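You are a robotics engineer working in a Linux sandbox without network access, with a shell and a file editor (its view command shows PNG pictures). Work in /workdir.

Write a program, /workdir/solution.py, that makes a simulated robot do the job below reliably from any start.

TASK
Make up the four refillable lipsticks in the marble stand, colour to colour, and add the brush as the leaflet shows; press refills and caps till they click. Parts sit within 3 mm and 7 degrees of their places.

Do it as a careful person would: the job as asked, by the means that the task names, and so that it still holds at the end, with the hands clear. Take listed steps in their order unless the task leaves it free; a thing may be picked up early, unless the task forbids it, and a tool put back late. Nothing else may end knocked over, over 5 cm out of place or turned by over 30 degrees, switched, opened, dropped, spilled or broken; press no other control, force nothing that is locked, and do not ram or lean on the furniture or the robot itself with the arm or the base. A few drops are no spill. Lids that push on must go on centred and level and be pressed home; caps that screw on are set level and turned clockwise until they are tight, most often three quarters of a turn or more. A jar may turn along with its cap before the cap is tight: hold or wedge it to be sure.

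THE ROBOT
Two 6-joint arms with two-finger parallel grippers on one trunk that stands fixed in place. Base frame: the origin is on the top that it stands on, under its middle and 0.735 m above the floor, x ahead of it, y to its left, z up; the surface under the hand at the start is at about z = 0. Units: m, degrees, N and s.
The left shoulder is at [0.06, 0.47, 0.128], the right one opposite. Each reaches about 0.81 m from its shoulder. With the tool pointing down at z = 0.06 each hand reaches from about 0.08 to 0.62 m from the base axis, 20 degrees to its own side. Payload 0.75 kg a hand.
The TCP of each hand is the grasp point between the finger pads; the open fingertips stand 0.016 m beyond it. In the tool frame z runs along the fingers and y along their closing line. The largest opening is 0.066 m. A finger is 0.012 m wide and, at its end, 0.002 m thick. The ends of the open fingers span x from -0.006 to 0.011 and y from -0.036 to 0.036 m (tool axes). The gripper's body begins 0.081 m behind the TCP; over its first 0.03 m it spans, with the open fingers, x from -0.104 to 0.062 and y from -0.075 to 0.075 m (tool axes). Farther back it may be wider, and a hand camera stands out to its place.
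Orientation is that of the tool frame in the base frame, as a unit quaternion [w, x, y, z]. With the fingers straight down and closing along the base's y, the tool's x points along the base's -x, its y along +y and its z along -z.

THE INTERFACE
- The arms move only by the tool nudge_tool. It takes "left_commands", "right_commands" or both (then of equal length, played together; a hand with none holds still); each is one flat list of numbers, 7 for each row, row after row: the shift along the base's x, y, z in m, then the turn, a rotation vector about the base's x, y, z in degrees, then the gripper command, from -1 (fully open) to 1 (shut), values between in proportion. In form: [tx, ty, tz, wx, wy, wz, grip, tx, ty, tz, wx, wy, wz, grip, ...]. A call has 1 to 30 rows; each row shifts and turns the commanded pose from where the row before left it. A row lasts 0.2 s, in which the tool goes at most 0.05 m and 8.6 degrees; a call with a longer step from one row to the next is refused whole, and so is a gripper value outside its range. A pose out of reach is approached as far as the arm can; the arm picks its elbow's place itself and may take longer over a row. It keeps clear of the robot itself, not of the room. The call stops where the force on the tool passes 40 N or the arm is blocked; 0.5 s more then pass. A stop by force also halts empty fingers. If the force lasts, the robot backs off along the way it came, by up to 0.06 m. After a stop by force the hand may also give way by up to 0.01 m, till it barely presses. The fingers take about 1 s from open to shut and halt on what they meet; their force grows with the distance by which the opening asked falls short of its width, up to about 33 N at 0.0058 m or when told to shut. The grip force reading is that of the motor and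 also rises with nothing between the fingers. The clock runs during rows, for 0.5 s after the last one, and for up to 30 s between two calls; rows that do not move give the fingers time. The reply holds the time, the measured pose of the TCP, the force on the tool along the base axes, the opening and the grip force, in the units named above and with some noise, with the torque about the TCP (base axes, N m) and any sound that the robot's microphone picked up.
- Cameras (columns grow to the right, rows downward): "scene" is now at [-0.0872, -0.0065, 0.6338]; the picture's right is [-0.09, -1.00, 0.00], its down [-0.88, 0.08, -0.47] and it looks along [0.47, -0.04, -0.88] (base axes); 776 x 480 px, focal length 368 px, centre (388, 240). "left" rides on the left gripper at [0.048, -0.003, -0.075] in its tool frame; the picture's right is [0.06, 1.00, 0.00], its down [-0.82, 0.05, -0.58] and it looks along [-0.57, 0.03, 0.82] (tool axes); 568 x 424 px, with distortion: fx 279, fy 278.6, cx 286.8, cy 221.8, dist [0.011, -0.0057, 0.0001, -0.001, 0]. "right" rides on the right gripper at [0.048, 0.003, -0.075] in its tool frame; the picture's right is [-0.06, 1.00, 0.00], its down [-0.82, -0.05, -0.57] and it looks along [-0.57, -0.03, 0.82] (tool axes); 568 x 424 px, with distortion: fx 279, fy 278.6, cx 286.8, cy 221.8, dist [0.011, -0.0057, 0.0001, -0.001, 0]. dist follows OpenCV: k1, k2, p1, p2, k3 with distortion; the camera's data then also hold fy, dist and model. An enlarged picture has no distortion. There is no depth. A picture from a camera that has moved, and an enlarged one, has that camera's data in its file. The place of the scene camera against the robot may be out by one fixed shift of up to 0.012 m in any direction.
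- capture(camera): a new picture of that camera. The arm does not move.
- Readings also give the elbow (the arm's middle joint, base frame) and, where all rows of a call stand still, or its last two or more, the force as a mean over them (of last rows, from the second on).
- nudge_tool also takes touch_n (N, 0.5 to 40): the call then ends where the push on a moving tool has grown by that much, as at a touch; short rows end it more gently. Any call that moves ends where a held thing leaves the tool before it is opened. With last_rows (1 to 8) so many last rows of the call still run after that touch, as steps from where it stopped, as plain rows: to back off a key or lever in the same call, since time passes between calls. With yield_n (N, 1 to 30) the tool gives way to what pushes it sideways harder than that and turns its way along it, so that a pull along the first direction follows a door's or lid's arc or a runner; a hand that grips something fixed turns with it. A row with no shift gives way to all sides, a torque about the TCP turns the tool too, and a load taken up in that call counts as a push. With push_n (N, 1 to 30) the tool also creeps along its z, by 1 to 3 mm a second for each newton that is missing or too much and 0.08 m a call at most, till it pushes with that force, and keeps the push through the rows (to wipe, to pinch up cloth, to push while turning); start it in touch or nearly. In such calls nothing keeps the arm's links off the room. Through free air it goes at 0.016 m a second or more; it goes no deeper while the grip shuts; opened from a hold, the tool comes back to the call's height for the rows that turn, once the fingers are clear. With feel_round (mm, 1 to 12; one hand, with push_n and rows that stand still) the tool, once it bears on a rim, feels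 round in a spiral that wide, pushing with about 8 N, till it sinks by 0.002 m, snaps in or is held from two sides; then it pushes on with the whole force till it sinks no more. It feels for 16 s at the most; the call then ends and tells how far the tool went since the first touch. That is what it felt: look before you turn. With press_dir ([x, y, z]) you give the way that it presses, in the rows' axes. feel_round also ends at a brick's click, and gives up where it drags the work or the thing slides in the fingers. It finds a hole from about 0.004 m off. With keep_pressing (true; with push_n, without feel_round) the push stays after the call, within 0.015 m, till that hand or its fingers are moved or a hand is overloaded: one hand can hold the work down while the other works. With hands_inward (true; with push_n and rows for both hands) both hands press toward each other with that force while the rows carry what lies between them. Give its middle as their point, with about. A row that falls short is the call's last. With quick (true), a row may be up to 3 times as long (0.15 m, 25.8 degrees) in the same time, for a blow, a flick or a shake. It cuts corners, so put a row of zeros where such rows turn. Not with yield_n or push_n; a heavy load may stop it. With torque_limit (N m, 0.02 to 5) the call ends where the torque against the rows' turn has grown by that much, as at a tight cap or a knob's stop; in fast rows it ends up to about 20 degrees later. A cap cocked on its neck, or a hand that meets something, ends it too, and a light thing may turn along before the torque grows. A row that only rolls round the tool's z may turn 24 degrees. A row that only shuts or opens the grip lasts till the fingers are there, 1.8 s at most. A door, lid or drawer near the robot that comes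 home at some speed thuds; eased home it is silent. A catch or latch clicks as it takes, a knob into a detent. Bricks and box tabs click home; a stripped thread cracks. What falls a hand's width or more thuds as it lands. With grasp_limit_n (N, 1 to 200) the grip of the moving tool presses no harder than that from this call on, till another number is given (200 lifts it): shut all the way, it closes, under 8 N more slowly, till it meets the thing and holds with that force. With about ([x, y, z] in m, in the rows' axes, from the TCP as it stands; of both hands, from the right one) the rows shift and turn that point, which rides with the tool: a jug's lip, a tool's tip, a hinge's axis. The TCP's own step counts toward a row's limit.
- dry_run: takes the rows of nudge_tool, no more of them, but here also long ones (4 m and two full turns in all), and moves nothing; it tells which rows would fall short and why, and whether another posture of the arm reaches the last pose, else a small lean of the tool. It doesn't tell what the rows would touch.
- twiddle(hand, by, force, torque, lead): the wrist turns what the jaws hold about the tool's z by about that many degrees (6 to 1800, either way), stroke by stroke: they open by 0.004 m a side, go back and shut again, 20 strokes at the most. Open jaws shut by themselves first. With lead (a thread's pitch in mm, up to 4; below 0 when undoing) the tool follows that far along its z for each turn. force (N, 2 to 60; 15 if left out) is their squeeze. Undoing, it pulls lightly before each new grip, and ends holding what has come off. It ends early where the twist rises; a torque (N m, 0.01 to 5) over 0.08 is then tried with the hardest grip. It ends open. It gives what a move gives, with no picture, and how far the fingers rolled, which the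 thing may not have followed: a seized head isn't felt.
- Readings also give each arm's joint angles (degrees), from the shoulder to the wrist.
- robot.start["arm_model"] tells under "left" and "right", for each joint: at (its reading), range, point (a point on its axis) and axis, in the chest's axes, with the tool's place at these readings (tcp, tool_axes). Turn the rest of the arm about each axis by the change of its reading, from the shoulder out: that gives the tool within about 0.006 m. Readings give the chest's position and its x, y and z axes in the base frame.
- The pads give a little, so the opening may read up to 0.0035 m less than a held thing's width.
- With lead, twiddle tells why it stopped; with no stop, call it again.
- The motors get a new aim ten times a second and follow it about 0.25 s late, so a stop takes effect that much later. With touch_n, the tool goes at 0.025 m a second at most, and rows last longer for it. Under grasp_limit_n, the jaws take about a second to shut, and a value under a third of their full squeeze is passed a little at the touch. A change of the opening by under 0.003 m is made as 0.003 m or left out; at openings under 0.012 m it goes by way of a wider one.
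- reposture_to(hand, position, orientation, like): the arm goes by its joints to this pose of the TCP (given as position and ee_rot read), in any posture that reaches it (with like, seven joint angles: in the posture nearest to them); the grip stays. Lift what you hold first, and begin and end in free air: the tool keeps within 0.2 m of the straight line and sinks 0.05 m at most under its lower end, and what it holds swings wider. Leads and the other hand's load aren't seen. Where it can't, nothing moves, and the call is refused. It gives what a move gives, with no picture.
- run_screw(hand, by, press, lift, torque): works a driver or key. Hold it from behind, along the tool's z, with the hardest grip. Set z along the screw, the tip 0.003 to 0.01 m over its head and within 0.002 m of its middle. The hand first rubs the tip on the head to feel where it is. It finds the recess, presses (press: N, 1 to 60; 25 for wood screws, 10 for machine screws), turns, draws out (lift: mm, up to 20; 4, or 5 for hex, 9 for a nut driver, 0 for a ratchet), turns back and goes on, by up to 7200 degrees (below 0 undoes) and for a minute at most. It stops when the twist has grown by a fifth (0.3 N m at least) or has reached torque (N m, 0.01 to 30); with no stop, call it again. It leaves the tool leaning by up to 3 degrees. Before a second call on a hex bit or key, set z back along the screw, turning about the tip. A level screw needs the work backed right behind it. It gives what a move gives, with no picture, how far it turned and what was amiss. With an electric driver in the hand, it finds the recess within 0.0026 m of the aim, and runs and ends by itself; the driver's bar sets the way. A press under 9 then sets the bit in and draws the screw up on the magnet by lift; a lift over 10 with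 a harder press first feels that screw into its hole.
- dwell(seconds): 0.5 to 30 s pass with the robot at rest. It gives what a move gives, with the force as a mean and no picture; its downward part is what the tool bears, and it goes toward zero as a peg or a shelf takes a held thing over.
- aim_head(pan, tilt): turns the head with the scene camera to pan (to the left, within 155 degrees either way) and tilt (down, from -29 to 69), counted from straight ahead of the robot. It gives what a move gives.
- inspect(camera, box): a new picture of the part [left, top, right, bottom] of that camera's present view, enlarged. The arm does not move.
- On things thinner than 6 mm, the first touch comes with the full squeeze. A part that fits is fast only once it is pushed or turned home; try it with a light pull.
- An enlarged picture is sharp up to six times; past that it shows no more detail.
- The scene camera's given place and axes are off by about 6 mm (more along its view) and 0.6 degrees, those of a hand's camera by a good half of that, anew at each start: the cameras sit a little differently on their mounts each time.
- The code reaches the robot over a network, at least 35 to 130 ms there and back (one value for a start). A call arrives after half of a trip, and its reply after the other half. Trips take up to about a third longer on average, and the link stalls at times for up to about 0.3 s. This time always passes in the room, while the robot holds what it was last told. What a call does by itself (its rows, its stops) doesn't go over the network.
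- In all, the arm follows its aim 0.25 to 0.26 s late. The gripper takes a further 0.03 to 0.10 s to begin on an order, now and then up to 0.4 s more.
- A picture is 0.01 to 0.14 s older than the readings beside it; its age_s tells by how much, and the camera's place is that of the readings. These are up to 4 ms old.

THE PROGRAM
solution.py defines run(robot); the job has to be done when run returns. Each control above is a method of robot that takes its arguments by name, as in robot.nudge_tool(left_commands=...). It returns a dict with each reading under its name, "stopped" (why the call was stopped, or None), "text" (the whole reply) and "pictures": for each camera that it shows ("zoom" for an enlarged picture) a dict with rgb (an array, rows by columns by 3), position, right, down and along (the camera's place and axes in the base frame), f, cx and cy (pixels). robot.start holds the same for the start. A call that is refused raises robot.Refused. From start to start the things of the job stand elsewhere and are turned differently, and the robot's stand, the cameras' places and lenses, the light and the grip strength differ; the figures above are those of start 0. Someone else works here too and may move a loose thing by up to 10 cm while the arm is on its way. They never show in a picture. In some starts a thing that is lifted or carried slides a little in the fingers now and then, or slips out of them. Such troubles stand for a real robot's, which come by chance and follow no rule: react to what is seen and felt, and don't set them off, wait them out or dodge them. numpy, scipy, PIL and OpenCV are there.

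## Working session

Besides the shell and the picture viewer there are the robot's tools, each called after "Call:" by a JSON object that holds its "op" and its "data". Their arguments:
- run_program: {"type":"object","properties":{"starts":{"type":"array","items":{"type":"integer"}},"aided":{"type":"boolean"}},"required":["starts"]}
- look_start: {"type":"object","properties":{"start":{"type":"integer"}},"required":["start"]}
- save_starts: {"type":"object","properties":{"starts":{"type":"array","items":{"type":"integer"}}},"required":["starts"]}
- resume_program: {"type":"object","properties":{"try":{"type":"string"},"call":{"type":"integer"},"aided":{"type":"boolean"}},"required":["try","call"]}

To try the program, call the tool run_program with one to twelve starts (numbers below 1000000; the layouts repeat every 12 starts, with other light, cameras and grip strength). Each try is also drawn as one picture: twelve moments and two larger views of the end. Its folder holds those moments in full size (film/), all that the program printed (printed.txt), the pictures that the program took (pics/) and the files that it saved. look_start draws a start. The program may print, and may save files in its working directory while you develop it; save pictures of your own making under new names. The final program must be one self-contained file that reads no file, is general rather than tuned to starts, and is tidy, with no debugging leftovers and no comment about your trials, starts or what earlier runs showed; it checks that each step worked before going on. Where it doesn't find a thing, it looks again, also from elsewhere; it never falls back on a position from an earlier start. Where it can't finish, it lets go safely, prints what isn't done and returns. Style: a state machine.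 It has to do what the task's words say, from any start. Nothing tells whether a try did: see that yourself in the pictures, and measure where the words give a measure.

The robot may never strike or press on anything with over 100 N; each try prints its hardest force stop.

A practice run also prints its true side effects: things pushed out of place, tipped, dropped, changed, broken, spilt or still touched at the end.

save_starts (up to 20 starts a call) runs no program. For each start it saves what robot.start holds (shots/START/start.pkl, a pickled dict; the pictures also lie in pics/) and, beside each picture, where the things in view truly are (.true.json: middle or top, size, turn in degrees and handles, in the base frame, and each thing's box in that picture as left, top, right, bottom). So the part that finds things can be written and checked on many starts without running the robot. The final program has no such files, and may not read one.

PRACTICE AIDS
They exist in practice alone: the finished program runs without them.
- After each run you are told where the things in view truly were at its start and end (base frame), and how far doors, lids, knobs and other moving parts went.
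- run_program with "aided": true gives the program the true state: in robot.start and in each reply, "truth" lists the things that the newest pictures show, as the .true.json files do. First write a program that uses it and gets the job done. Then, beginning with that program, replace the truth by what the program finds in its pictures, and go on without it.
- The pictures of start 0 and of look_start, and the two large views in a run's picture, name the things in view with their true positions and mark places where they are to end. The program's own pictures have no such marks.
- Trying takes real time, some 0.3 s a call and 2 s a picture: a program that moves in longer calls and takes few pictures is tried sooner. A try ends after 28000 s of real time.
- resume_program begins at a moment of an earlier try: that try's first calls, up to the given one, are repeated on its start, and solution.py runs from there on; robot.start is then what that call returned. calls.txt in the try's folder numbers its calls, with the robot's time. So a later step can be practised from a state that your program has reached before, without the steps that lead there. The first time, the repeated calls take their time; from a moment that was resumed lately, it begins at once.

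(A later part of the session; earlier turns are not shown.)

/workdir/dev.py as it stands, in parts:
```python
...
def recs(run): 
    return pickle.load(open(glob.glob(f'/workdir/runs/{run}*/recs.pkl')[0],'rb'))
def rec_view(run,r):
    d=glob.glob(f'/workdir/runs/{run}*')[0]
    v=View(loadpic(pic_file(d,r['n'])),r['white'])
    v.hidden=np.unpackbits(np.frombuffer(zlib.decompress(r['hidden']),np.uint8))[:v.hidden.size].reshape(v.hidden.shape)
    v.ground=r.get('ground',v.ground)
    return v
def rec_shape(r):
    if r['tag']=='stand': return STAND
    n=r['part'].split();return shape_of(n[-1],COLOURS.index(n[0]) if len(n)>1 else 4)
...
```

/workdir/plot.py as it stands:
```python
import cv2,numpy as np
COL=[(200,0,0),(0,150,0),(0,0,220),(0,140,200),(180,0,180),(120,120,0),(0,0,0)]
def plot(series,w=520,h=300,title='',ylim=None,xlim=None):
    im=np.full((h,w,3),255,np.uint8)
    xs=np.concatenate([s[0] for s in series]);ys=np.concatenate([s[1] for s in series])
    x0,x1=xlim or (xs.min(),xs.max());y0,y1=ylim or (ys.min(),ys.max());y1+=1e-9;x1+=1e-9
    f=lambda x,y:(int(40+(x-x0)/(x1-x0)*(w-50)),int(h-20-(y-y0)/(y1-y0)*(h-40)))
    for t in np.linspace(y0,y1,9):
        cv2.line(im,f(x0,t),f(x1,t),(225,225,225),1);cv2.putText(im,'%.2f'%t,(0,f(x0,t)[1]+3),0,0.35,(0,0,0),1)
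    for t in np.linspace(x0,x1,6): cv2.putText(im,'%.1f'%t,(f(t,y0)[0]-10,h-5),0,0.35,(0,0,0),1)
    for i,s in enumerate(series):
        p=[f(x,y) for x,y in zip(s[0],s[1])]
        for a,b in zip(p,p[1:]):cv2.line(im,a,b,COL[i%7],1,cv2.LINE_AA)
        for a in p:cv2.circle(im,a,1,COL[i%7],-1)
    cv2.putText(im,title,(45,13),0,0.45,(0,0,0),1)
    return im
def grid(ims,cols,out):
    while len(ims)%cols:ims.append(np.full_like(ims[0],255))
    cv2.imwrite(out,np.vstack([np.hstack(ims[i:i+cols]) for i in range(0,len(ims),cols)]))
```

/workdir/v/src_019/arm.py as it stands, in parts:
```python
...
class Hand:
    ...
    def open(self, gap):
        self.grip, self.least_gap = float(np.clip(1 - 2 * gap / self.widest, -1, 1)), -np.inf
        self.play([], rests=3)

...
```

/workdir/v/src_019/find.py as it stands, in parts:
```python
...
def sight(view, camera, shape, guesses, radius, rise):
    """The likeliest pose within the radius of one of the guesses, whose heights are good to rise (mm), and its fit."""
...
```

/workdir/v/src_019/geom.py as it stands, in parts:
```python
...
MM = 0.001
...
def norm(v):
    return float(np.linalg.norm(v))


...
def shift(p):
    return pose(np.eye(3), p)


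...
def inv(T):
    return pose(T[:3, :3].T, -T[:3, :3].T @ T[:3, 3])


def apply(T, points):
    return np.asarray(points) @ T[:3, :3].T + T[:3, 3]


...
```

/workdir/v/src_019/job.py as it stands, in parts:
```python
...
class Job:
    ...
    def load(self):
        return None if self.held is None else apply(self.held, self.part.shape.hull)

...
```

```bash
cd /workdir; cat src/arm.py src/plan.py src/table.py src/devlog.py
```

```text
# ---------------------------------------------------------------- arms

class Upset(Exception):
    """A move ended early, or the part has left the fingers."""


class Chain:
    """The kinematics of one arm."""

    def __init__(self, model, chest):
        self.used = [i for i, (low, high) in enumerate(model["range"]) if high > low]
        self.zero, self.limits = (np.radians(model[key])[self.used] for key in ("at", "range"))
        self.points, self.axes = np.array(model["point"])[self.used] + chest, unit(model["axis"])[self.used]
        self.tool = pose(Rotation.from_matrix(np.transpose(model["tool_axes"])).as_matrix(), model["tcp"] + chest)

    def forward(self, q):
        """The tool's pose, its Jacobian and the joints' places."""
        T, points, axes = np.eye(4), [], []
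        for R, point, axis in zip(rot(self.axes * (q - self.zero)[:, None]), self.points, self.axes):
            points.append(apply(T, point))
            axes.append(T[:3, :3] @ axis)
            T = T @ pose(R, point - R @ point)
        T, points, axes = T @ self.tool, np.array(points), np.array(axes)
        return T, np.c_[np.cross(axes, T[:3, 3] - points), axes].T, points

    def mended(self, bend, q, T):
        """This chain with its joints bent by these angles, then shifted and its tool turned to have pose T at q."""
        other = copy.copy(self)
        other.zero = self.zero - bend
        now = other.forward(q)[0]
        other.points = self.points + T[:3, 3] - now[:3, 3]
        other.tool = shift(T[:3, 3] - now[:3, 3]) @ self.tool @ pose(now[:3, :3].T @ T[:3, :3], 0)
        return other

    def solve(self, goal, q):
        """The joint angles near q that come closest to the goal."""
        for _ in range(40):
            T, J, _ = self.forward(q)
            error = twist(goal, T)
            if np.abs(error).max() < 1e-6:
                break
            step = np.linalg.solve(J.T @ J + 1e-6 * np.eye(6), J.T @ error)
            q = q + step * min(1, 0.4 / np.abs(step).max())
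        return q

    def posture(self, goal):
        """The elbow-up, unflipped posture for the goal, and how far it is from any joint's limit."""
        q = self.zero.copy()
        q[0] += self.axes[0, 2] * wrap(heading(goal[:3, 3] - self.points[0]) - heading(self.tool[:3, 3] - self.points[0]))
        q[1:5] = np.radians([15, 90, 0, 75])
        T = self.forward(q)[0]
        upright = swing(goal[:3, 2], T[:3, 2]) @ goal[:3, :3]
        q[5] += rotvec(upright @ T[:3, :3].T) @ T[:3, 2] * np.sign(self.axes[5] @ self.tool[:3, 2])
        q = wrap(self.solve(goal, q))
        if np.abs(twist(goal, self.forward(q)[0])).max() > 1e-3:
            return q, -np.pi
        return q, min((q - self.limits[:, 0]).min(), (self.limits[:, 1] - q).min(), q[4] - 10 * DEG)


class Hand:
    """One arm with its gripper and camera. Readings and commands go by the arm's given model; all other poses are
    true ones, and go by a chain that is mended from what the camera sees."""

    widest = 66 * MM
    ignored = np.array([0.06, 0.1, 0.1, 0.08, 0.08, 0.5]) * DEG
    drift = np.diag([0.1 * DEG] * 6 + [0.5 * MM] * 3) ** 2
    noise = np.diag([1.5 * MM] * 3 + [0.5 * DEG] * 3) ** 2

    def __init__(self, robot, name):
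        self.robot, self.name = robot, name
        self.chain = self.model = Chain(robot.start["arm_model"][name], np.array(robot.start["chest position"]))
        self.fault = np.zeros(9)                              # the errors of the joints' readings, and a shift
        self.doubt = np.diag(np.r_[np.array([1.2, 1, 1, 4, 2, 2]) * DEG, np.array([15, 15, 2]) * MM]) ** 2
        self.friction = np.array([0.62, 1.35, 0.85, 0.2, 0.1, 0.35]) * DEG
        self.way, self.grip, self.white = np.zeros(6), -1.0, np.ones(3)
        self.calibrated = self.clicked = False
        self.least_gap = -np.inf                              # a narrower opening means that the load is lost
        self.lag = self.last_lag = 0.0                        # how far the tool has fallen short of sinking as asked
        self.read(robot.start)
        self.lens = View(robot.start["pictures"][name])
        self.mount = inv(self.lens.given) @ self.reading

    def read(self, reply):
        w, x, y, z = reply[self.name + "_ee_rot"]
        self.reading = pose(Rotation.from_quat([x, y, z, w]).as_matrix(), reply[self.name + "_position"])
        self.q = self.model.solve(self.reading, np.radians(reply[self.name + "_joint angles"])[self.model.used])
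        self.gap, self.force = reply[self.name + "_finger_gap"], np.array(reply[self.name + "_force"])
        self.clicked |= any(line.startswith("heard") and ("snap" in line or "click" in line)
                            for line in reply["text"].splitlines())
        self.reply = reply

    @property
    def tool(self):
        return self.chain.forward(self.q)[0]

    @property
    def camera(self):
        return self.tool @ inv(self.mount)

    def locate(self, camera):
        """Learn the readings' errors (by a Kalman filter) from this true pose of the camera, and mend the chain."""
        tool = camera @ self.mount
        T, J, _ = self.model.forward(self.q + self.fault[:6])
        H = np.c_[J, np.eye(6, 3)]
        gain = self.doubt @ H.T @ np.linalg.inv(H @ self.doubt @ H.T + self.noise)
        self.fault += gain @ twist(tool, shift(self.fault[6:]) @ T)
        self.doubt += self.drift - gain @ H @ self.doubt
        self.chain = self.model.mended(self.fault[:6], self.q, tool)

    def look(self, box=(0, 0, 568, 424)):
        self.view = View(self.robot.inspect(camera=self.name, box=list(box))["pictures"]["zoom"], self.white)
        return self.view

    def send(self, steps, **options):
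        numbers = [float(v) for step in steps for v in (*step[:3], *step[3:] / DEG, self.grip)]
        self.read(self.robot.nudge_tool(**{self.name + "_commands": numbers}, **options))
        if self.gap < self.least_gap:
            raise Upset("the part has left the fingers")

    def play(self, steps, rests=2):
        """Send rows of shifts and turns, then rest."""
        steps = [*steps, *np.zeros((rests, 6))]
        for first in range(0, len(steps), 30):
            self.send(steps[first:first + 30])
            if self.reply["stopped"]:
                self.way = np.zeros(6)
                raise Upset(self.reply["stopped"])

    def slack(self, q):
        """How far each joint's command must change before the joint turns round; the shoulder's grows with reach."""
        reach = norm((self.chain.forward(q)[0][:3, 3] - self.chain.points[0])[:2])
        return self.friction * [1, np.clip(reach / 0.47, 0.5, 1.3), 1, 1, 1, 1]

    def follow(self, postures, rests=2):
        """Run through the postures, taking up the friction's slack wherever a joint turns round."""
        slack, last = self.slack(postures[-1]), self.q
        self.lag = self.last_lag = 0.0
        aims = [self.model.forward(last + self.way * slack / 2)[0]]
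        for q in postures:
            moves = np.abs(q - last) > self.ignored * (self.way * (q - last) <= 0)
            self.way, last = np.where(moves, np.sign(q - last), self.way), np.where(moves, q, last)
            aims.append(self.model.forward(last + self.way * slack / 2)[0])
        steps = []
        for step in map(twist, aims[1:], aims):
            count = int(max(norm(step[:3]) / 0.048, norm(step[3:]) / (8.3 * DEG))) + 1
            steps += [step / count] * count
        self.play(steps, rests)

    def path(self, goal, stride=0.03, bow=np.zeros(3)):
        """Postures that take the TCP to the goal along a straight line, or along one bowed out by this much."""
        start, q = self.tool, self.q
        change = twist(goal, start)
        near = norm(change[3:]) < 0.3 and norm(change[:3]) < 0.1
        end = self.chain.solve(goal, q) if near else self.chain.posture(goal)[0]
        count = int(max((norm(change[:3]) + 2 * norm(bow)) / stride, np.abs(end - q).max() / (7 * DEG))) + 1
        postures = []
        for share in np.arange(1, count + 1) / count:
            between = q + share * (end - q)
            place = start[:3, 3] + share * change[:3] + 4 * share * (1 - share) * bow
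            postures.append(self.chain.solve(pose(self.chain.forward(between)[0][:3, :3], place), between))
        return postures

    def move(self, goal, stride=0.03):
        self.follow(self.path(goal, stride))

    def correct(self, goal):
        """One small step onto the goal. How far the joints fall short of it tells their friction better."""
        before, way = self.q, self.way
        wanted = self.chain.solve(goal, before)
        self.follow([wanted], rests=1)
        turned = (self.way * way < 0) & (np.abs(wanted - before) < 1.5 * DEG)
        short = np.clip((wanted - self.q) * self.way, -0.3 * DEG, 0.3 * DEG)
        self.friction[:3] = np.clip(self.friction + 0.3 * short * turned, 0.3 * DEG, 2 * DEG)[:3]

    def settle(self, goal, within, tries):
        """Correct the pose till the TCP is within this distance of its place, or the hand bears on something.
        Returns the distance that is left."""
        for _ in range(tries):
            close = norm(twist(goal, self.tool)[:3] * [1, 1, 0.6]) < within
            if close and angle(goal[:3, 2], self.tool[:3, 2]) < DEG or self.force[2] > 12:
                break
            self.correct(goal)
        return norm(twist(goal, self.tool)[:3])

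    def sink(self, depth):
        """Ask the tool straight down. The wrist goes on only as the arm follows, so that a blocked tool doesn't stray."""
        height, lag = self.tool[2, 3], self.lag
        step = self.chain.solve(shift(-depth * Z) @ self.tool, self.q) - self.q
        step[3:] *= 1 - self.last_lag / depth
        self.follow([self.q + step])
        self.last_lag = min(max(depth - height + self.tool[2, 3], -lag), depth)
        self.lag = lag + self.last_lag

    def ease(self):
        """Take back what the arm was asked to sink beyond what stopped it."""
        q = self.chain.solve(shift(self.lag * Z) @ self.tool, self.q)
        self.play([twist(self.model.forward(np.r_[q[:3], self.q[3:]])[0], self.reading) / 4] * 4)
        self.lag = self.last_lag = 0.0

    def feel_round(self, force):
        """Bear down with this force and feel round in a small spiral for the opening."""
        down = -self.reading[:3, :3] @ self.tool[2, :3]
        self.send(np.zeros((3, 6)), push_n=force, feel_round=4, press_dir=[float(v) for v in down])
        self.way, self.lag, self.last_lag = np.zeros(6), 0.0, 0.0

    def open(self, gap):
        self.grip, self.least_gap = float(np.clip(1 - 2 * gap / self.widest, -1, 1)), -np.inf
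        self.play([], rests=3)

    def shut(self):
        self.grip = 1.0
        self.play([], rests=3)


# ---------------------------------------------------------------- parts, and room for the hands

DOWN = np.diag([-1.0, 1.0, -1.0])
FLOOR, RESTS = 4 * MM, 12 * MM                                # the trays' floor, and the rests that the brush lies on
FAR, NEAR = shift(-62 * MM * Z), shift(-32 * MM * Z)          # from a grasp to where the part is looked at
SPARE = np.array([(0, 115, 0), (-60, 115, 0), (60, 115, 0)]) * MM - STAND.height * Z      # bare table, from the stand
Kind = namedtuple("Kind", "grip side_grip mouths home clicks")
KINDS = {                                                     # grips from the foot; mouths and home over the stand's top
    "case": Kind(33 * MM, 20 * MM, (0,), -12 * MM, False),
    "refill": Kind(41 * MM, 33 * MM, (18 * MM,), 2 * MM, True),
    "cap": Kind(38 * MM, 30 * MM, (58 * MM, 45 * MM), 18 * MM, True),
    "brush": Kind(80 * MM, 57 * MM, (0,), -20 * MM, False),
}
GRIPPER = np.array([*itertools.product((-22, 22), range(-75, 76, 25), (-81, -111)),
                    *itertools.product((-104, -80, -52), (-25, 0, 25), (-81, -111)),
                    *itertools.product((42, 60), (-22, 0, 22), (-72, -111))]) * MM


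class Part:
    def __init__(self, kind, socket, below=None):
        self.kind, self.socket, self.below = KINDS[kind], socket, below
        self.is_brush = kind == "brush"
        self.name = kind if self.is_brush else f"{COLOURS[socket]} {kind}"
        self.shape = shape_of(kind, socket)
        self.marker = GOLD if self.is_brush else socket       # the material that it is looked for by
        self.width = 2 * self.shape.radius
        self.pose = None                                      # where it rests, while that is known
        self.unsure = False                                   # how it rests there is only guessed
        self.seated = self.clicked = self.done = False
        self.tries = self.presses = 0
        self.empty_places, self.bad_grips = [], []

    @property
    def middle(self):
        return apply(self.pose, self.shape.middle)

    @property
    def hull(self):
        return apply(self.pose, self.shape.hull)

    @property
    def tilt(self):
        return angle(self.pose[:3, 2], Z)

    @property
    def lies(self):
        return 45 < self.tilt / DEG < 135

    def place(self, stand, height=None):
        """Its pose on its socket's axis: at home, or with its foot at this height."""
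        return stand @ shift(STAND.sockets[self.socket] + (self.kind.home if height is None else height) * Z)

    def seat(self, stand):
        """Note that it stands in its seat. If it has to click, it is done once it has, or has been pressed three times."""
        self.seated, self.pose = True, self.place(stand)
        self.done = self.clicked or self.presses > 2 or not self.kind.clicks

    def turned(self, turn):
        return nudged(self.pose, np.r_[0, 0, 0, turn * Z], self.middle)

    def guesses(self):
        """Its present pose, with some doubt about its heading if it lies."""
        return [self.turned(turn * DEG) for turn in ((0, -4, 4, -8, 8) if self.lies else (0,))]

    def shift_to(self, P):
        """Take over the place of pose P, and its heading if the part lies, but keep the tilt."""
        turn = self.lies * (heading(P[:3, 2]) - heading(self.pose[:3, 2]))
        self.pose = shift(apply(P, self.shape.middle) - self.middle) @ self.turned(turn)

    def hold(self, lean, shallow=False):
        """Its pose in the tool's frame, with the hand leaning from its axis by so many degrees about the closing line.
        A shallow hold keeps the fingertips off the floor that it lies on."""
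        R, height, bite = DOWN @ rot(Y * lean * DEG), self.kind.grip, 2 * MM * X
        if abs(lean) > 35:
            height = self.shape.length / 2 + (self.kind.side_grip - self.shape.length / 2) * np.cos(lean * DEG) / 0.73
            bite = np.array([3.5, 0, 8]) * MM + shallow * (10.5 * MM - self.shape.radius) / abs(np.sin(lean * DEG)) * Z
        return inv(pose(R, height * Z - R @ bite))

    def holds(self):
        """The holds that suit the way it rests, each with its cost."""
        tilt = self.tilt / DEG
        sideways = (55, 60, 90, -90) if self.is_brush else (43, 50, 60, -60, 75, -75, 90, -90)
        leans = ((0, -7, 7, -14, 14) if tilt < 25 else (0, -14, 14, -28, 28, 43) if tilt < 60
                 else sideways if tilt < 125 else (137, -125))
        for lean in leans:
            for shallow in (False, True)[:1 + (tilt >= 60 and self.shape.radius < 10 * MM)]:
                yield min((lean / 30) ** 2, 1 + abs(lean) / 100) + shallow, self.hold(lean, shallow)


class Solid:
    """A block that stands on the origin of its frame, with rounded upright edges; a cylinder if it has no sides."""

    def __init__(self, T, height, rounding=0.0, half=(0, 0)):
        self.back, self.height, self.rounding, self.half = inv(T), height, rounding, half

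    def distance(self, points):
        p = apply(self.back, points)
        beyond = np.abs(p[..., :2]) - self.half
        side = np.linalg.norm(np.maximum(beyond, 0), axis=-1) + np.minimum(beyond.max(-1), 0) - self.rounding
        up = np.maximum(-p[..., 2], p[..., 2] - self.height)
        return np.hypot(np.maximum(side, 0), np.maximum(up, 0)) + np.minimum(np.maximum(side, up), 0)


def shortfall(value, worst, fine):
    """A cost that grows from 0 at the fine value to 1 at the worst, and steeply beyond."""
    lack = max(fine - value, 0) / (fine - worst)
    return lack ** 2 + 20 * max(lack - 1, 0)


def crowding(T, gap, solids):
    """The cost of having the hand at this pose among the solids."""
    fingers, body = apply(T, np.vstack(Fingers(gap).wedges)), apply(T, GRIPPER)
    return sum(shortfall(solid.distance(fingers).min(), MM, 10 * MM)
               + shortfall(solid.distance(body).min(), 8 * MM, 30 * MM) for solid in solids)


def strain(hand, T):
    """The cost of reaching this pose: joints near their limits, or an elbow too straight to be steered finely."""
    q, margin = hand.chain.posture(T)
    return shortfall(margin, 5 * DEG, 25 * DEG) + shortfall(q[2], 38 * DEG, 62 * DEG) + (q[5] / 6) ** 2


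# ---------------------------------------------------------------- what is known of the table

class Table:
    """The stand, the leaflet's easel and the parts, and the plans for moving a hand among them."""

    def __init__(self, hands):
        self.hands, self.stand, self.easel = hands, None, None
        self.parts, below = [], [None] * 4
        for kind, sockets in (("case", (3, 2, 1, 0)), ("refill", (0, 1, 2, 3)), ("cap", (3, 2, 1, 0))):
            for socket in sockets:
                below[socket] = Part(kind, socket, below[socket])
                self.parts.append(below[socket])
        self.parts.append(Part("brush", 4))

    def placed(self):
        return [part for part in self.parts if part.pose is not None]

    def move_stand(self, stand):
        self.stand = pose(rot(Z * heading(stand[:3, 0])), [*stand[:2, 3], STAND.height])
        for part in self.parts:
            if part.seated:
                part.pose = part.place(self.stand)

    def on_stand(self, place):
        return (np.abs(apply(inv(self.stand), place)[:2]) < STAND.half_size).all()

    def is_free(self, place, room=0.0):
        """Whether a place is neither within this room of a known part nor part of the leaflet's pictures."""
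        back, side, _ = (-1, 0, 0) if self.easel is None else apply(inv(self.easel), place)
        return (back < -0.01 or abs(side) > 0.22 + 0.5 * back) and all(
            Solid(part.pose, part.shape.length, part.shape.radius).distance(place) > room for part in self.placed())

    def erase(self, view, camera, margin, also=(), but=None):
        """Take the colours of the labels and of the known parts out of a picture, and there also these others."""
        for colour, label in enumerate(STAND.labels):
            corners = label + np.array(list(itertools.product((-1, 1), (-1, 1), (0,)))) * [*STAND.label_half, 0]
            view.erase(apply(inv(camera) @ self.stand, corners), [colour, *also], margin)
        for part in self.placed():
            if part is not but:
                view.erase(apply(inv(camera), part.hull), [part.marker, GOLD, *also], margin)

    def solids(self, but=None, floor=0.0):
        """Everything that a hand must keep clear of."""
        solids = [Solid(shift((floor - 1) * Z), 1, 2), Solid(pose(rot(-14 * DEG * Y), 0), 0.7, 0.055)]
        solids += [Solid(shift(hand.chain.points[0] * [1, 1, 0]), 0.2, 0.06) for hand in self.hands]
        if self.stand is not None:
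            solids.append(Solid(self.stand @ shift(-STAND.height * Z), STAND.height, half=STAND.half_size))
        if self.easel is not None:
            solids.append(Solid(self.easel @ pose(rot(30 * DEG * Y), 0) @ shift(0.04 * X), 0.31, half=(0.05, 0.215)))
        return solids + [Solid(part.pose, part.shape.length, part.shape.radius) for part in self.placed() if part is not but]

    def raised(self, T, load=None):
        """The pose over T at which the hand, and its load (points in the tool's frame), clear every part."""
        top = max([part.hull[:, 2].max() for part in self.placed()] + [0.05])
        points = np.vstack([GRIPPER, Fingers.middle] + ([] if load is None else [load]))
        return shift(max(top + 0.02 - apply(T, points)[:, 2].min(), 0) * Z) @ T

    def blockers(self, hand, tool, gap, load=None):
        """What hides the stand from the hand's camera at this pose of the tool, in the camera's frame."""
        bodies = Fingers(gap).hulls + ([] if load is None else [load])
        bodies += [apply(inv(tool), part.hull) for part in self.placed() if self.on_stand(part.middle)]
        return [apply(hand.mount, points) for points in bodies]

    def best_pick(self, hand, part, P, held):
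        """The cheapest way to take the part from pose P into this hold: its cost and the tool's pose."""
        solids = self.solids(part, min(FLOOR, apply(P, part.shape.hull)[:, 2].min()))
        options = []
        for spin in range(0, 360, 20 if abs(P[2, 2]) > 0.7 else 180):
            T = P @ spun(spin) @ inv(held)
            cost = sum(crowding(way, part.width + 18 * MM, solids) for way in (T, T @ FAR))
            cost += 3 * sum(norm(twist(T, bad) * [30, 30, 30, 2, 2, 2]) < 1 for bad in part.bad_grips)
            options.append((cost if cost > 30 else cost + strain(hand, T) + strain(hand, self.raised(T @ FAR)), T))
        return cheapest(options)

    def best_drops(self, hand, part, held, poses):
        """The twelve cheapest of these poses to bring the held part to, as costs and poses."""
        solids, options = self.solids(part), []
        for P in poses:
            T = P @ inv(held)
            cost = crowding(T, part.width + 10 * MM, solids) + crowding(T @ FAR, part.width + 10 * MM, solids)
            cost += sum(shortfall(solid.distance(apply(P, part.shape.hull)).min(), 2 * MM, 15 * MM)
                        for solid in solids[1:] if P[2, 3] < FLOOR + part.shape.radius and not self.on_stand(P[:3, 3]))
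            if cost < 30:
                cost += strain(hand, T) + strain(hand, self.raised(T, apply(held, part.shape.hull)))
            options.append((cost, P))
        return sorted(options, key=lambda option: option[0])[:12]

    def stand_shown(self, hand, part, held, P):
        """How many of the stand's edge points the hand's camera sees well with the part over its seat P."""
        tool = shift((part.kind.mouths[0] - part.kind.home + 4 * MM) * Z) @ P @ inv(held)
        stand = hand.mount @ inv(tool) @ self.stand
        hand.lens.hide(self.blockers(hand, tool, part.width, apply(held, part.shape.hull)))
        eye = inv(stand)[:3, 3]
        return hand.lens.shows(apply(stand, STAND.edges(eye)[:, :3])).sum() * ramp(eye[2], 45 * MM, 30 * MM)

    def best_use(self, hand, part, held):
        """Where the part is best taken in this hold: home, or to bare table to be gripped better, standing or lying.
        Returns the cost, the part's pose there, and whether that is its home."""
        seats = self.best_drops(hand, part, held, [part.place(self.stand) @ spun(spin) for spin in range(0, 360, 15)])
        best = cheapest((cost + shortfall(self.stand_shown(hand, part, held, P), 40, 200), P, True) for cost, P in seats)
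        spots = [shift(spot) @ spun(spin) for spot in apply(self.stand, SPARE) for spin in range(0, 360, 30)]
        if best[0] > 5 and not part.is_brush:
            cost, P = self.best_drops(hand, part, held, spots)[0]
            best = cheapest([best, (cost + 5, P, False)])
        if best[0] > 9:
            lying = [spot @ way for spot in spots for way in resting(part.shape, False)]
            regrip = part.hold(55 if part.is_brush else 43, part.shape.radius < 10 * MM)
            best = cheapest([best] + [(cost + 9 + self.best_pick(hand, part, P, regrip)[0], P, False)
                                      for cost, P in self.best_drops(hand, part, held, lying)])
        return best

    def best_grip(self, part):
        """The cost of the best way to pick the part up, the hand for it, and the tool's pose in the part's frame."""
        best = (np.inf, None, None)
        for hand in self.hands:
            if norm((part.middle - hand.chain.points[0])[:2]) < 0.68:
                for cost, held in part.holds():
                    if cost < best[0]:
                        pick, T = self.best_pick(hand, part, part.pose, held)
                        if cost + pick < min(best[0], 30):
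                            use = 0 if part.seated else self.best_use(hand, part, held)[0]
                            best = cheapest([best, (cost + pick + use, hand, inv(part.pose) @ T)])
        return best

    def best_lookout(self, part):
        """The hand that looks down on a part most easily, a long one lying across its picture, and its pose for that."""
        solids, over = self.solids(), shift(part.middle + (0.06 + 0.5 * part.shape.length) * Z)
        poses = [self.raised(over @ spun(spin) @ pose(DOWN, 0)) for spin in range(0, 360, 30)]
        return cheapest((crowding(T, hand.widest, solids) + strain(hand, T) + norm(part.middle - hand.chain.points[0])
                         + 2 * part.is_brush * (T[:3, 0] @ part.pose[:3, 2]) ** 2, hand, T)
                        for hand in self.hands for T in poses)[1:]

import pickle, time
np.set_printoptions(precision=1, suppress=True, linewidth=250, formatter={'float_kind': lambda v: '%.1f' % v})
U = np.array([MM, MM, MM, DEG, DEG, DEG])
LOG = open('log.txt', 'w'); RECS = []; T0 = time.time()
def log(job, tag, *things, view=None, T=None):
    hand = job.hand or job.table.hands[0]
    text = '%d %.0f %s %s' % (job.robot.n, job.robot.clock, tag, ' '.join(str(t) for t in things))
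    if view is not None:
        RECS.append(dict(tag=tag, n=job.robot.last_pic, hand=hand.name, part=(things[0] if tag == 'check' else job.part and job.part.name), T=T, tool=hand.tool, reading=hand.reading, mount=hand.mount, gap=hand.gap, white=hand.white,
                         held=job.held, stand=job.table.stand, ground=view.ground, hidden=np.packbits(view.hidden), truth=job.robot.truth, text=text,
                         parts=[(p.name, p.pose, p.seated) for p in job.table.parts]))
    LOG.write(text + '\n'); LOG.flush()
class Counted:
    def __init__(self, robot): self.r, self.n, self.start, self.clock, self.last_pic, self.truth = robot, 0, robot.start, 0, 0, None
    def __getattr__(self, name):
        f = getattr(self.r, name)
        if name == 'Refused': return f
        def call(**k):
            r = f(**k); self.n += 1; self.clock = r.get('clock', self.clock)
            if r.get('pictures'): self.last_pic, self.truth = self.n, r.get('truth')
            heard = [l for l in r['text'].split('\n') if name != 'inspect' and not l.startswith(('clock', 'left_', 'right_', 'chest', 'head ')) and 'allow a turn' not in l and 'stops so far' not in l]
            if r.get('stopped') or heard: LOG.write('%d ! %s %s\n' % (self.n, r.get('stopped'), heard))
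            return r
        return call
_run = run
def run(robot):
    try: _run(Counted(robot))
    finally:
        for r in RECS: r['hidden'] = __import__('zlib').compress(r['hidden'].tobytes())
        pickle.dump(RECS, open('recs.pkl', 'wb')); pickle.dump((MOVES, PLAYS), open('moves.pkl', 'wb')); print('real %.0f s' % (time.time() - T0))

MOVES = []
_follow = Hand.follow
def follow(self, postures, **k):
    rec = dict(n=self.robot.n, hand=self.name, q0=self.q, way0=self.way, want=postures[-1], count=len(postures), friction=self.friction.copy(), slack=self.slack(postures[-1]), f0=self.force, path=np.array(postures))
    try: _follow(self, postures, **k)
    finally: MOVES.append(dict(rec, q1=self.q, way1=self.way, f1=self.force, J=self.chain.forward(self.q)[1]))
Hand.follow = follow
_play = Hand.play
PLAYS = []
def play(self, steps, *a, **k):
    rec = dict(n=self.robot.n, hand=self.name, steps=np.array(steps), q0=self.q, T0=self.reading)
    try: _play(self, steps, *a, **k)
    finally: PLAYS.append(dict(rec, q1=self.q, T1=self.reading, f=self.force, stopped=self.reply['stopped'], gap=self.gap))
Hand.play = play
```

```bash
cd /workdir; cat st.py; echo ----; cat tr.py; echo ----; cat lg.sh; echo; cat ed.py; echo ---; cat show.py; ls runs/019_start1
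```

```text
import sys,re,glob
# per-part summary of runs
for d in sorted(sum((glob.glob(f'/workdir/runs/{a}*') for a in sys.argv[1:]),[])):
    try: L=[l.rstrip('\n') for l in open(d+'/log.txt')]
    except OSError: continue
    out=[];cur=None
    for l in L:
        w=l.split()
        if len(w)<3: continue
        if w[2]=='plan':
            name=' '.join(w[3:w.index('cost')])
            cur=dict(name=name,t=float(w[1]),n=w[0],ev=[],c=0,f=0,pressed='');out.append(cur)
        if cur is None: continue
        if w[2]=='corrected': cur['c']+=1
        if w[2]=='foot': cur['f']+=1
        if w[2] in('BLOCKED','UPSET','back_out','withdraw','reconsider','lay_aside','set_down','survey','examine','STAND','gone'): cur['ev'].append(w[2]+'@'+w[0])
        if w[2]=='pressed': cur['pressed']+=' %s%s'%(w[-2],'c' if w[-1]=='True' else '')
    print(d.split('/')[-1], 'end', L[-1].split()[:2])
    print('   '+' | '.join('%s f%d c%d%s'%(''.join(x[:3] for x in p['name'].split()),p['f'],p['c'],p['pressed']) for p in out))
    for p in out:
        if p['ev']: print('      ',p['name'],p['n'],' '.join(p['ev'][:14]))
----
from dev import *
# when do trays / stand move?
for d in sorted(glob.glob(f'/workdir/runs/{sys.argv[1]}*')):
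    run=d.split('/')[-1];last={};out=[]
    for r in recs(run):
        for t in r['truth'] or []:
            if 'tray' in t['name'] or 'stand' in t['name']:
                c=np.r_[np.array(t['centre'][:2])/MM,t['yaw']]
                if t['name'] in last and norm(c-last[t['name']][0])>1.6: out.append(f"{t['name']} {last[t['name']][1]}-{r['n']} {r['part']} {c-last[t['name']][0]}")
                last[t['name']]=(c,r['n'])
    print(run,out)
----
#!/bin/bash
# lg.sh RUN [from-call] [to-call]
awk -v a=${2:-0} -v b=${3:-99999} '$1>=a && $1<=b' /workdir/runs/$1*/log.txt | grep -vE "^[0-9]+ [0-9]+ (approach|grasp|carry|align|insert|press|release|choose) $" | grep -v "travel cost 0.0" | cut -c1-${W:-135}

def sub(f,a,b,n=1):
    f='/workdir/src/'+f+'.py';s=open(f).read(); assert s.count(a)>=1,(f,a); open(f,'w').write(s.replace(a,b) if n==0 else s.replace(a,b,n))
def between(f,a,b,new):
    f='/workdir/src/'+f+'.py';s=open(f).read();i=s.index(a);j=s.index(b,i);open(f,'w').write(s[:i]+new+s[j:])
---
from dev import *
run=sys.argv[1];crop=int(sys.argv[2]);want=sys.argv[3:]
ims=[]
for r in recs(run):
    if f"{r['n']}{r['tag'][0]}" in want:
        ims.append(overlay(rec_view(run,r),rec_shape(r),r['T'],crop or None,300 if crop else 520,' '.join(r['text'].split()[0:1]+r['text'].split()[2:5])))
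grid(ims,5 if crop else 3,'v/m.png')
calls.txt
film
film.png
log.txt
moves.pkl
pics
printed.txt
recs.pkl
solution.py
```

```bash
cd /workdir; export OMP_NUM_THREADS=1; python3 - <<'E'
import pickle, numpy as np
R=pickle.load(open('runs/019_start1/recs.pkl','rb'))
print(len(R))
r=[x for x in R if x['truth']][5]
print(r['text'])
import json
print(json.dumps(r['truth'],default=str)[:2500])
E
```

```text
124
29 63 stand 0.86
[{"name": "marble stand", "centre": [0.143, -0.025, 0.013], "size": [0.25, 0.07, 0.026], "yaw": -112.0, "tilt": 0, "foot_top_z": [0.0, 0.026]}, {"name": "lipstick case", "centre": [0.064, 0.285, 0.019], "size": [0.024, 0.024, 0.03], "yaw": -87.0, "tilt": 0, "foot_top_z": [0.004, 0.034]}, {"name": "lipstick case", "centre": [0.13, 0.195, 0.019], "size": [0.024, 0.024, 0.03], "yaw": -87.0, "tilt": 0, "foot_top_z": [0.004, 0.034]}, {"name": "lipstick case", "centre": [0.066, 0.2, 0.019], "size": [0.024, 0.024, 0.03], "yaw": -87.0, "tilt": 0, "foot_top_z": [0.004, 0.034]}, {"name": "lipstick case", "centre": [0.129, -0.075, 0.084], "size": [0.024, 0.024, 0.03], "yaw": -79.0, "tilt": 5, "foot_top_z": [0.067, 0.1]}, {"name": "short lip brush", "centre": [0.245, -0.285, 0.017], "size": [0.01, 0.01, 0.126], "yaw": -4.0, "tilt": 90, "foot_top_z": [0.011, 0.023]}, {"name": "lipstick refill", "centre": [0.169, -0.246, 0.032], "size": [0.017, 0.017, 0.056], "yaw": -94.0, "tilt": 0, "foot_top_z": [0.004, 0.06]}, {"name": "refill case cap", "centre": [0.248, 0.202, 0.028], "size": [0.024, 0.024, 0.047], "yaw": -87.0, "tilt": 0, "foot_top_z": [0.004, 0.051]}, {"name": "lipstick refill", "centre": [0.084, -0.24, 0.032], "size": [0.017, 0.017, 0.056], "yaw": -44.0, "tilt": 0, "foot_top_z": [0.004, 0.06]}, {"name": "refill case cap", "centre": [0.186, 0.291, 0.028], "size":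 [0.024, 0.024, 0.047], "yaw": -87.0, "tilt": 0, "foot_top_z": [0.004, 0.051]}, {"name": "lipstick refill", "centre": [0.179, -0.317, 0.032], "size": [0.017, 0.017, 0.056], "yaw": 6.0, "tilt": 0, "foot_top_z": [0.004, 0.06]}, {"name": "refill case cap", "centre": [0.248, 0.288, 0.028], "size": [0.024, 0.024, 0.047], "yaw": -87.0, "tilt": 0, "foot_top_z": [0.004, 0.051]}, {"name": "lipstick refill", "centre": [0.094, -0.311, 0.032], "size": [0.017, 0.017, 0.056], "yaw": 56.0, "tilt": 0, "foot_top_z": [0.004, 0.06]}, {"name": "refill case cap", "centre": [0.188, 0.205, 0.028], "size": [0.024, 0.024, 0.047], "yaw": -87.0, "tilt": 0, "foot_top_z": [0.004, 0.051]}, {"name": "refill tray", "centre": [0.157, -0.28, 0.009], "size": [0.18, 0.25, 0.017], "yaw": -94.0, "tilt": 0, "foot_top_z": [0.0, 0.017]}, {"name": "case tray", "centre": [0.156, 0.244, 0.008], "size": [0.2, 0.27, 0.016], "yaw": -87.0, "tilt": 0, "foot_top_z": [0.0, 0.016]}]
```

```bash
cd /workdir; export OMP_NUM_THREADS=1; cat > col.py <<'E'
from dev import *
# which true item (by its index in the truth list) is in the fingers for each named part?
for d in sorted(glob.glob(f'/workdir/runs/{sys.argv[1]}*')):
    run=d.split('/')[-1];out={}
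    R=recs(run)
    for r in R:
        if r['tag']=='held' and r['truth'] and 'refill' in r['part'] and r['part'] not in out:
            ts=[t for t in r['truth'] if t['name']=='lipstick refill']
            dd=[norm(np.array(t['centre'])-r['tool'][:3,3]) for t in ts]
            out[r['part']]=(int(np.argmin(dd)),len(ts),round(min(dd)*1000))
    print(run,out)
E
python3 col.py 019_; cat dev.py | head -60
```

```text
019_start1 {'ruby refill': (0, 4, 21), 'coral refill': (1, 4, 23), 'petal refill': (2, 4, 20), 'plum refill': (3, 4, 22)}
019_start2 {'ruby refill': (0, 4, 13), 'coral refill': (1, 4, 9), 'petal refill': (2, 4, 15), 'plum refill': (3, 4, 16)}
019_start4 {'ruby refill': (0, 4, 14), 'coral refill': (1, 4, 14), 'petal refill': (2, 4, 15), 'plum refill': (3, 4, 15)}
019_start5 {'ruby refill': (0, 4, 17), 'coral refill': (1, 4, 18), 'petal refill': (2, 4, 18), 'plum refill': (3, 4, 16)}
019_start6 {'ruby refill': (0, 4, 16), 'coral refill': (1, 4, 17), 'petal refill': (2, 4, 17), 'plum refill': (3, 4, 14)}
019_start7 {'ruby refill': (0, 4, 18), 'coral refill': (1, 4, 17), 'petal refill': (2, 4, 19), 'plum refill': (3, 4, 18)}
019_start8 {'ruby refill': (0, 4, 14), 'coral refill': (1, 4, 15), 'petal refill': (2, 4, 17), 'plum refill': (3, 4, 12)}
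019_start9 {'ruby refill': (0, 4, 16), 'coral refill': (1, 4, 13), 'petal refill': (2, 4, 16), 'plum refill': (3, 4, 15)}
import pickle,json,glob,os,sys,time
for _f in ('geom','shapes','vision','find','arm','plan','table','job'):
    if os.path.exists(f'/workdir/src/{_f}.py'): exec(compile(open(f'/workdir/src/{_f}.py').read(),f'src/{_f}.py','exec'))
np.set_printoptions(precision=2,suppress=True,linewidth=200)
U=np.array([MM,MM,MM,DEG,DEG,DEG])
def qR(q): return Rotation.from_quat([q[1],q[2],q[3],q[0]]).as_matrix()
def drawv(view,s=1.5,trace=None,text=''):
    im=cv2.resize(view.rgb[...,::-1],None,fx=s,fy=s,interpolation=cv2.INTER_CUBIC)
    px,w=trace or getattr(view,'trace',([],[]))
    for p,k in zip(px,w):
        cv2.circle(im,tuple(int(v) for v in np.round(np.clip((p+0.5)*s-0.5,-9999,9999)*16)),16,(0,255,0) if k>0.4 else (255,0,255),-1,cv2.LINE_AA,4)
    cv2.putText(im,text,(3,im.shape[0]-6),0,0.5,(0,255,255),1,cv2.LINE_AA)
    return im
from plot import *
def loadpic(f):
    d=json.load(open(f[:-4]+'.json'));d['rgb']=cv2.imread(f)[...,::-1].copy();return d
def truth_of(k):
    tr=json.load(open(f'/workdir/shots/{k%12}/pics/000_scene.true.json'))
    return tr if isinstance(tr,list) else tr['things']
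import zlib
def recs(run): 
    return pickle.load(open(glob.glob(f'/workdir/runs/{run}*/recs.pkl')[0],'rb'))
def rec_view(run,r):
    d=glob.glob(f'/workdir/runs/{run}*')[0]
    v=View(loadpic(pic_file(d,r['n'])),r['white'])
    v.hidden=np.unpackbits(np.frombuffer(zlib.decompress(r['hidden']),np.uint8))[:v.hidden.size].reshape(v.hidden.shape)
    v.ground=r.get('ground',v.ground)
    return v
def rec_shape(r):
    if r['tag']=='stand': return STAND
    n=r['part'].split();return shape_of(n[-1],COLOURS.index(n[0]) if len(n)>1 else 4)
def overlay(v,shape,T,crop=None,size=300,text='',dots=True):
    t=shape.edges(inv(T)[:3,3]);p=apply(T,t[:,:3]);px=v.project(p[v.shows(p)])
    im=np.clip(v.rgb[...,::-1].astype(float)*1.0,0,255).astype(np.uint8)
    if crop:
        m=v.project(apply(T,shape.middle));s=size/crop;M=np.array([[s,0,size/2-m[0]*s],[0,s,size/2-m[1]*s]]);sz=(size,size)
    else: s=size/568;M=np.array([[s,0,0],[0,s,0]]);sz=(size,int(424*s))
    im=cv2.warpAffine(im,M,sz,flags=cv2.INTER_CUBIC)
    for q in px*s+M[:,2]:
        if dots: cv2.circle(im,tuple(int(x) for x in np.round(q*16)),12,(0,255,0),-1,cv2.LINE_AA,4)
    cv2.putText(im,text,(3,im.shape[0]-6),0,0.45,(0,255,255),1,cv2.LINE_AA);return im
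def pic_file(d,n):
    calls=[l.split() for l in open(d+'/calls.txt')]
    k=sum(1 for c in calls if c[-1]=='inspect' and int(c[0])<=n)
    return sorted(glob.glob(d+'/pics/*_zoom.png'),key=lambda f:int(os.path.basename(f).split('_')[0]))[k-1]
```

```bash
cd /workdir; export OMP_NUM_THREADS=1; cat > rf.py <<'E'
from dev import *
ims=[]
for run in sys.argv[1:]:
    R=recs(run); last={}
    for r in R:
        if r['tag']=='check' and 'refill' in r['part']: last[r['part']]=r
    for name,r in last.items():
        v=rec_view(run,r); im=cv2.resize(v.rgb,(380,284)).copy()
        cv2.putText(im,run[4:]+' '+name,(4,16),0,0.5,(255,255,0),1); ims.append(im)
rows=[np.hstack(ims[i:i+4]) for i in range(0,len(ims),4)]
cv2.imwrite('v/m.png',np.vstack(rows)[...,::-1])
E
python3 rf.py 019_start1 019_start4 019_start7
```

```text
(no output)
```

View /workdir/v/m.png

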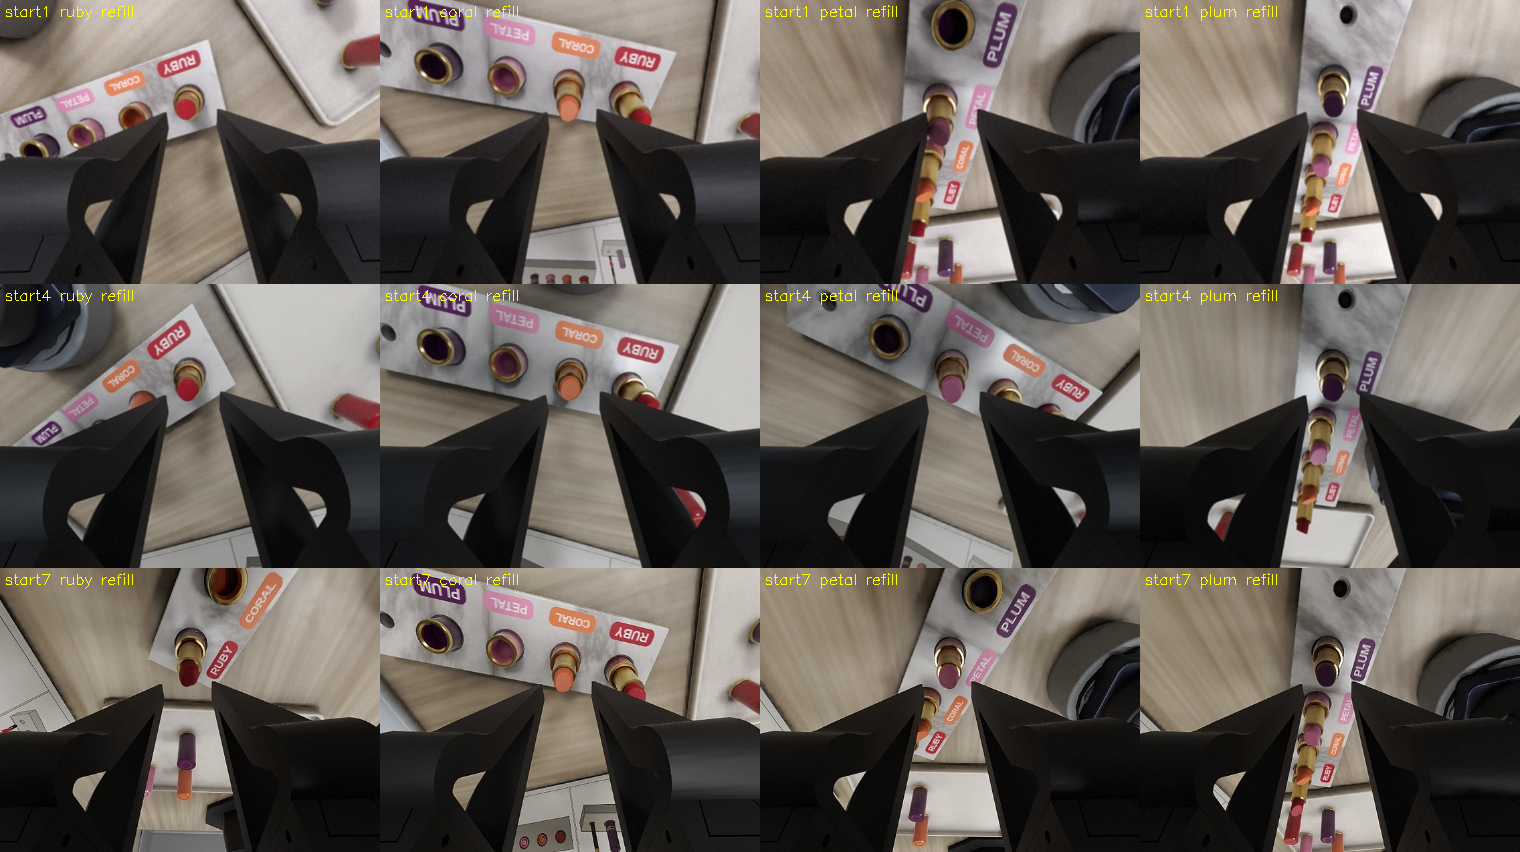

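```bash
cd /workdir; export OMP_NUM_THREADS=1; cat > bp.py <<'E'
from dev import *
# brush looks: estimate vs. truth, in the frame of the truth
for d in sorted(glob.glob(f'/workdir/runs/{sys.argv[1]}*')):
    run=d.split('/')[-1]
    R=recs(run)
    for r in R:
        if r['tag']=='part' and r['part']=='brush':
            cam=r['tool']@inv(r['mount']); sh=rec_shape(r)
            P=cam@r['T']; m=apply(P,sh.middle)
            t=[t for t in r['truth'] if 'brush' in t['name']][0]
            v=rec_view(run,r)
            out=[]
            for rise in (5,1.5,0.5):
                before=dict((p[0],p[1]) for p in r['parts'])['brush']
                b=shift((17*MM-apply(before,sh.middle)[2])*Z)@before
                s,Q=sight(v,cam,sh,[b],7*MM,rise)
                out.append((round(s,2),np.round((apply(Q,sh.middle)-t['centre'])/MM,1)))
            print(run,r['n'],r['hand'],'err',(m-t['centre'])/MM,'z %.1f'%(m[2]/MM),r['text'].split()[3],out)
E
python3 bp.py 019_; python3 tr.py 019_
```

```text
019_start1 447 right err [19.87 11.13 -4.39] z 12.6 0.72 [(0.72, array([19.9, 11.1, -4.4])), (0.7, array([19.6,  8.7, -1.2])), (0.69, array([19.6,  7.8, -0.4]))]
019_start1 449 right err [20.19  8.65 -2.9 ] z 14.1 0.74 [(0.76, array([20.2,  8.5, -2.8])), (0.74, array([20. ,  6.9, -1.7])), (0.65, array([19.7,  7.9, -0.2]))]
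019_start2 466 right err [ 5.27 -3.59 -3.64] z 13.4 0.77 [(0.77, array([ 5.3, -3.6, -3.6])), (0.73, array([ 5. , -5.4, -0.9])), (0.73, array([ 5. , -6.1, -0.3]))]
019_start2 468 right err [ 5.51 -4.44 -3.11] z 13.9 0.78 [(0.78, array([ 5.5, -4.5, -3.1])), (0.77, array([ 5.2, -5.6, -0.8])), (0.77, array([ 5.2, -6. , -0.5]))]
019_start4 480 right err [-2.87  8.1  -2.53] z 14.5 0.78 [(0.78, array([-2.9,  8.1, -2.5])), (0.77, array([-3.3,  6.4,  0.1])), (0.77, array([-3.3,  6.4,  0. ]))]
019_start4 482 right err [-2.84 11.17 -4.13] z 12.9 0.77 [(0.73, array([-3. ,  6.7, -1.1])), (0.77, array([-3.3,  4.3,  0.5])), (0.71, array([-3.1,  7.2,  0.3]))]
019_start5 512 right err [-6.74 -6.26 -6.21] z 10.8 0.67 [(0.66, array([-6.7, -6.3, -6.1])), (0.67, array([ -6.9, -11.7,  -2.1])), (0.65, array([ -7. , -13.4,  -0.7]))]
019_start5 514 right err [-6.41 -6.68 -6.6 ] z 10.4 0.71 [(0.66, array([-6.4, -8.7, -4.2])), (0.57, array([ -5.5, -16.4,   1.9])), (0.56, array([ -7. , -14.9,  -0.2]))]
019_start6 463 right err [ 5.89 11.2  -1.22] z 15.8 0.74 [(0.74, array([ 5.9, 11.2, -1.2])), (0.75, array([ 5.8, 10.6, -0.7])), (0.73, array([ 5.7, 10.8,  0.3]))]
019_start6 465 right err [ 5.37  9.4  -0.61] z 16.4 0.76 [(0.76, array([ 5.4,  9.4, -0.6])), (0.75, array([ 5.4,  9.3, -0.5])), (0.76, array([ 5.3,  8.9, -0.2]))]
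019_start7 432 right err [14.   -4.39  0.13] z 17.1 0.80 [(0.8, array([14. , -4.4,  0.1])), (0.8, array([14. , -4.4,  0.1])), (0.81, array([14. , -4.3,  0. ]))]
019_start7 434 right err [14.21 -3.69 -1.75] z 15.2 0.80 [(0.8, array([14.2, -3.7, -1.8])), (0.8, array([14.2, -2.3, -1.6])), (0.79, array([13.9, -5.2,  0.2]))]
019_start8 480 right err [ 0.42 -5.27 -4.1 ] z 12.9 0.76 [(0.76, array([ 0.4, -5.3, -4. ])), (0.76, array([ 0.4, -7.6, -1.1])), (0.75, array([ 0.4, -8.4, -0.5]))]
019_start8 482 right err [ 0.33 -4.06 -5.57] z 11.4 0.77 [(0.77, array([ 0.4, -7.7, -3. ])), (0.77, array([ 0.3, -8.4, -1. ])), (0.76, array([ 0.3, -9. , -0.5]))]
019_start9 472 right err [-4.47  5.31 -3.36] z 13.6 0.70 [(0.7, array([-4.5,  5.3, -3.4])), (0.68, array([-4.5,  5.2, -1.6])), (0.67, array([-4.6,  3.8, -0.5]))]
019_start9 474 right err [-3.85  7.43 -4.76] z 12.2 0.74 [(0.74, array([-3.8,  9.4, -5. ])), (0.74, array([-4.3,  4.6, -1.8])), (0.71, array([-4.4,  4.4, -0.7]))]
019_start1 []
019_start2 []
019_start4 ['refill tray 482-488 brush [4. 6. 1.]']
019_start5 ['refill tray 514-520 brush [3. 5. 1.]']
019_start6 []
019_start7 ['refill tray 434-440 brush [-1.  1.  1.]']
019_start8 ['refill tray 482-488 brush [3. 6. 1.]']
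019_start9 ['refill tray 474-481 brush [0. 2. 0.]']
```

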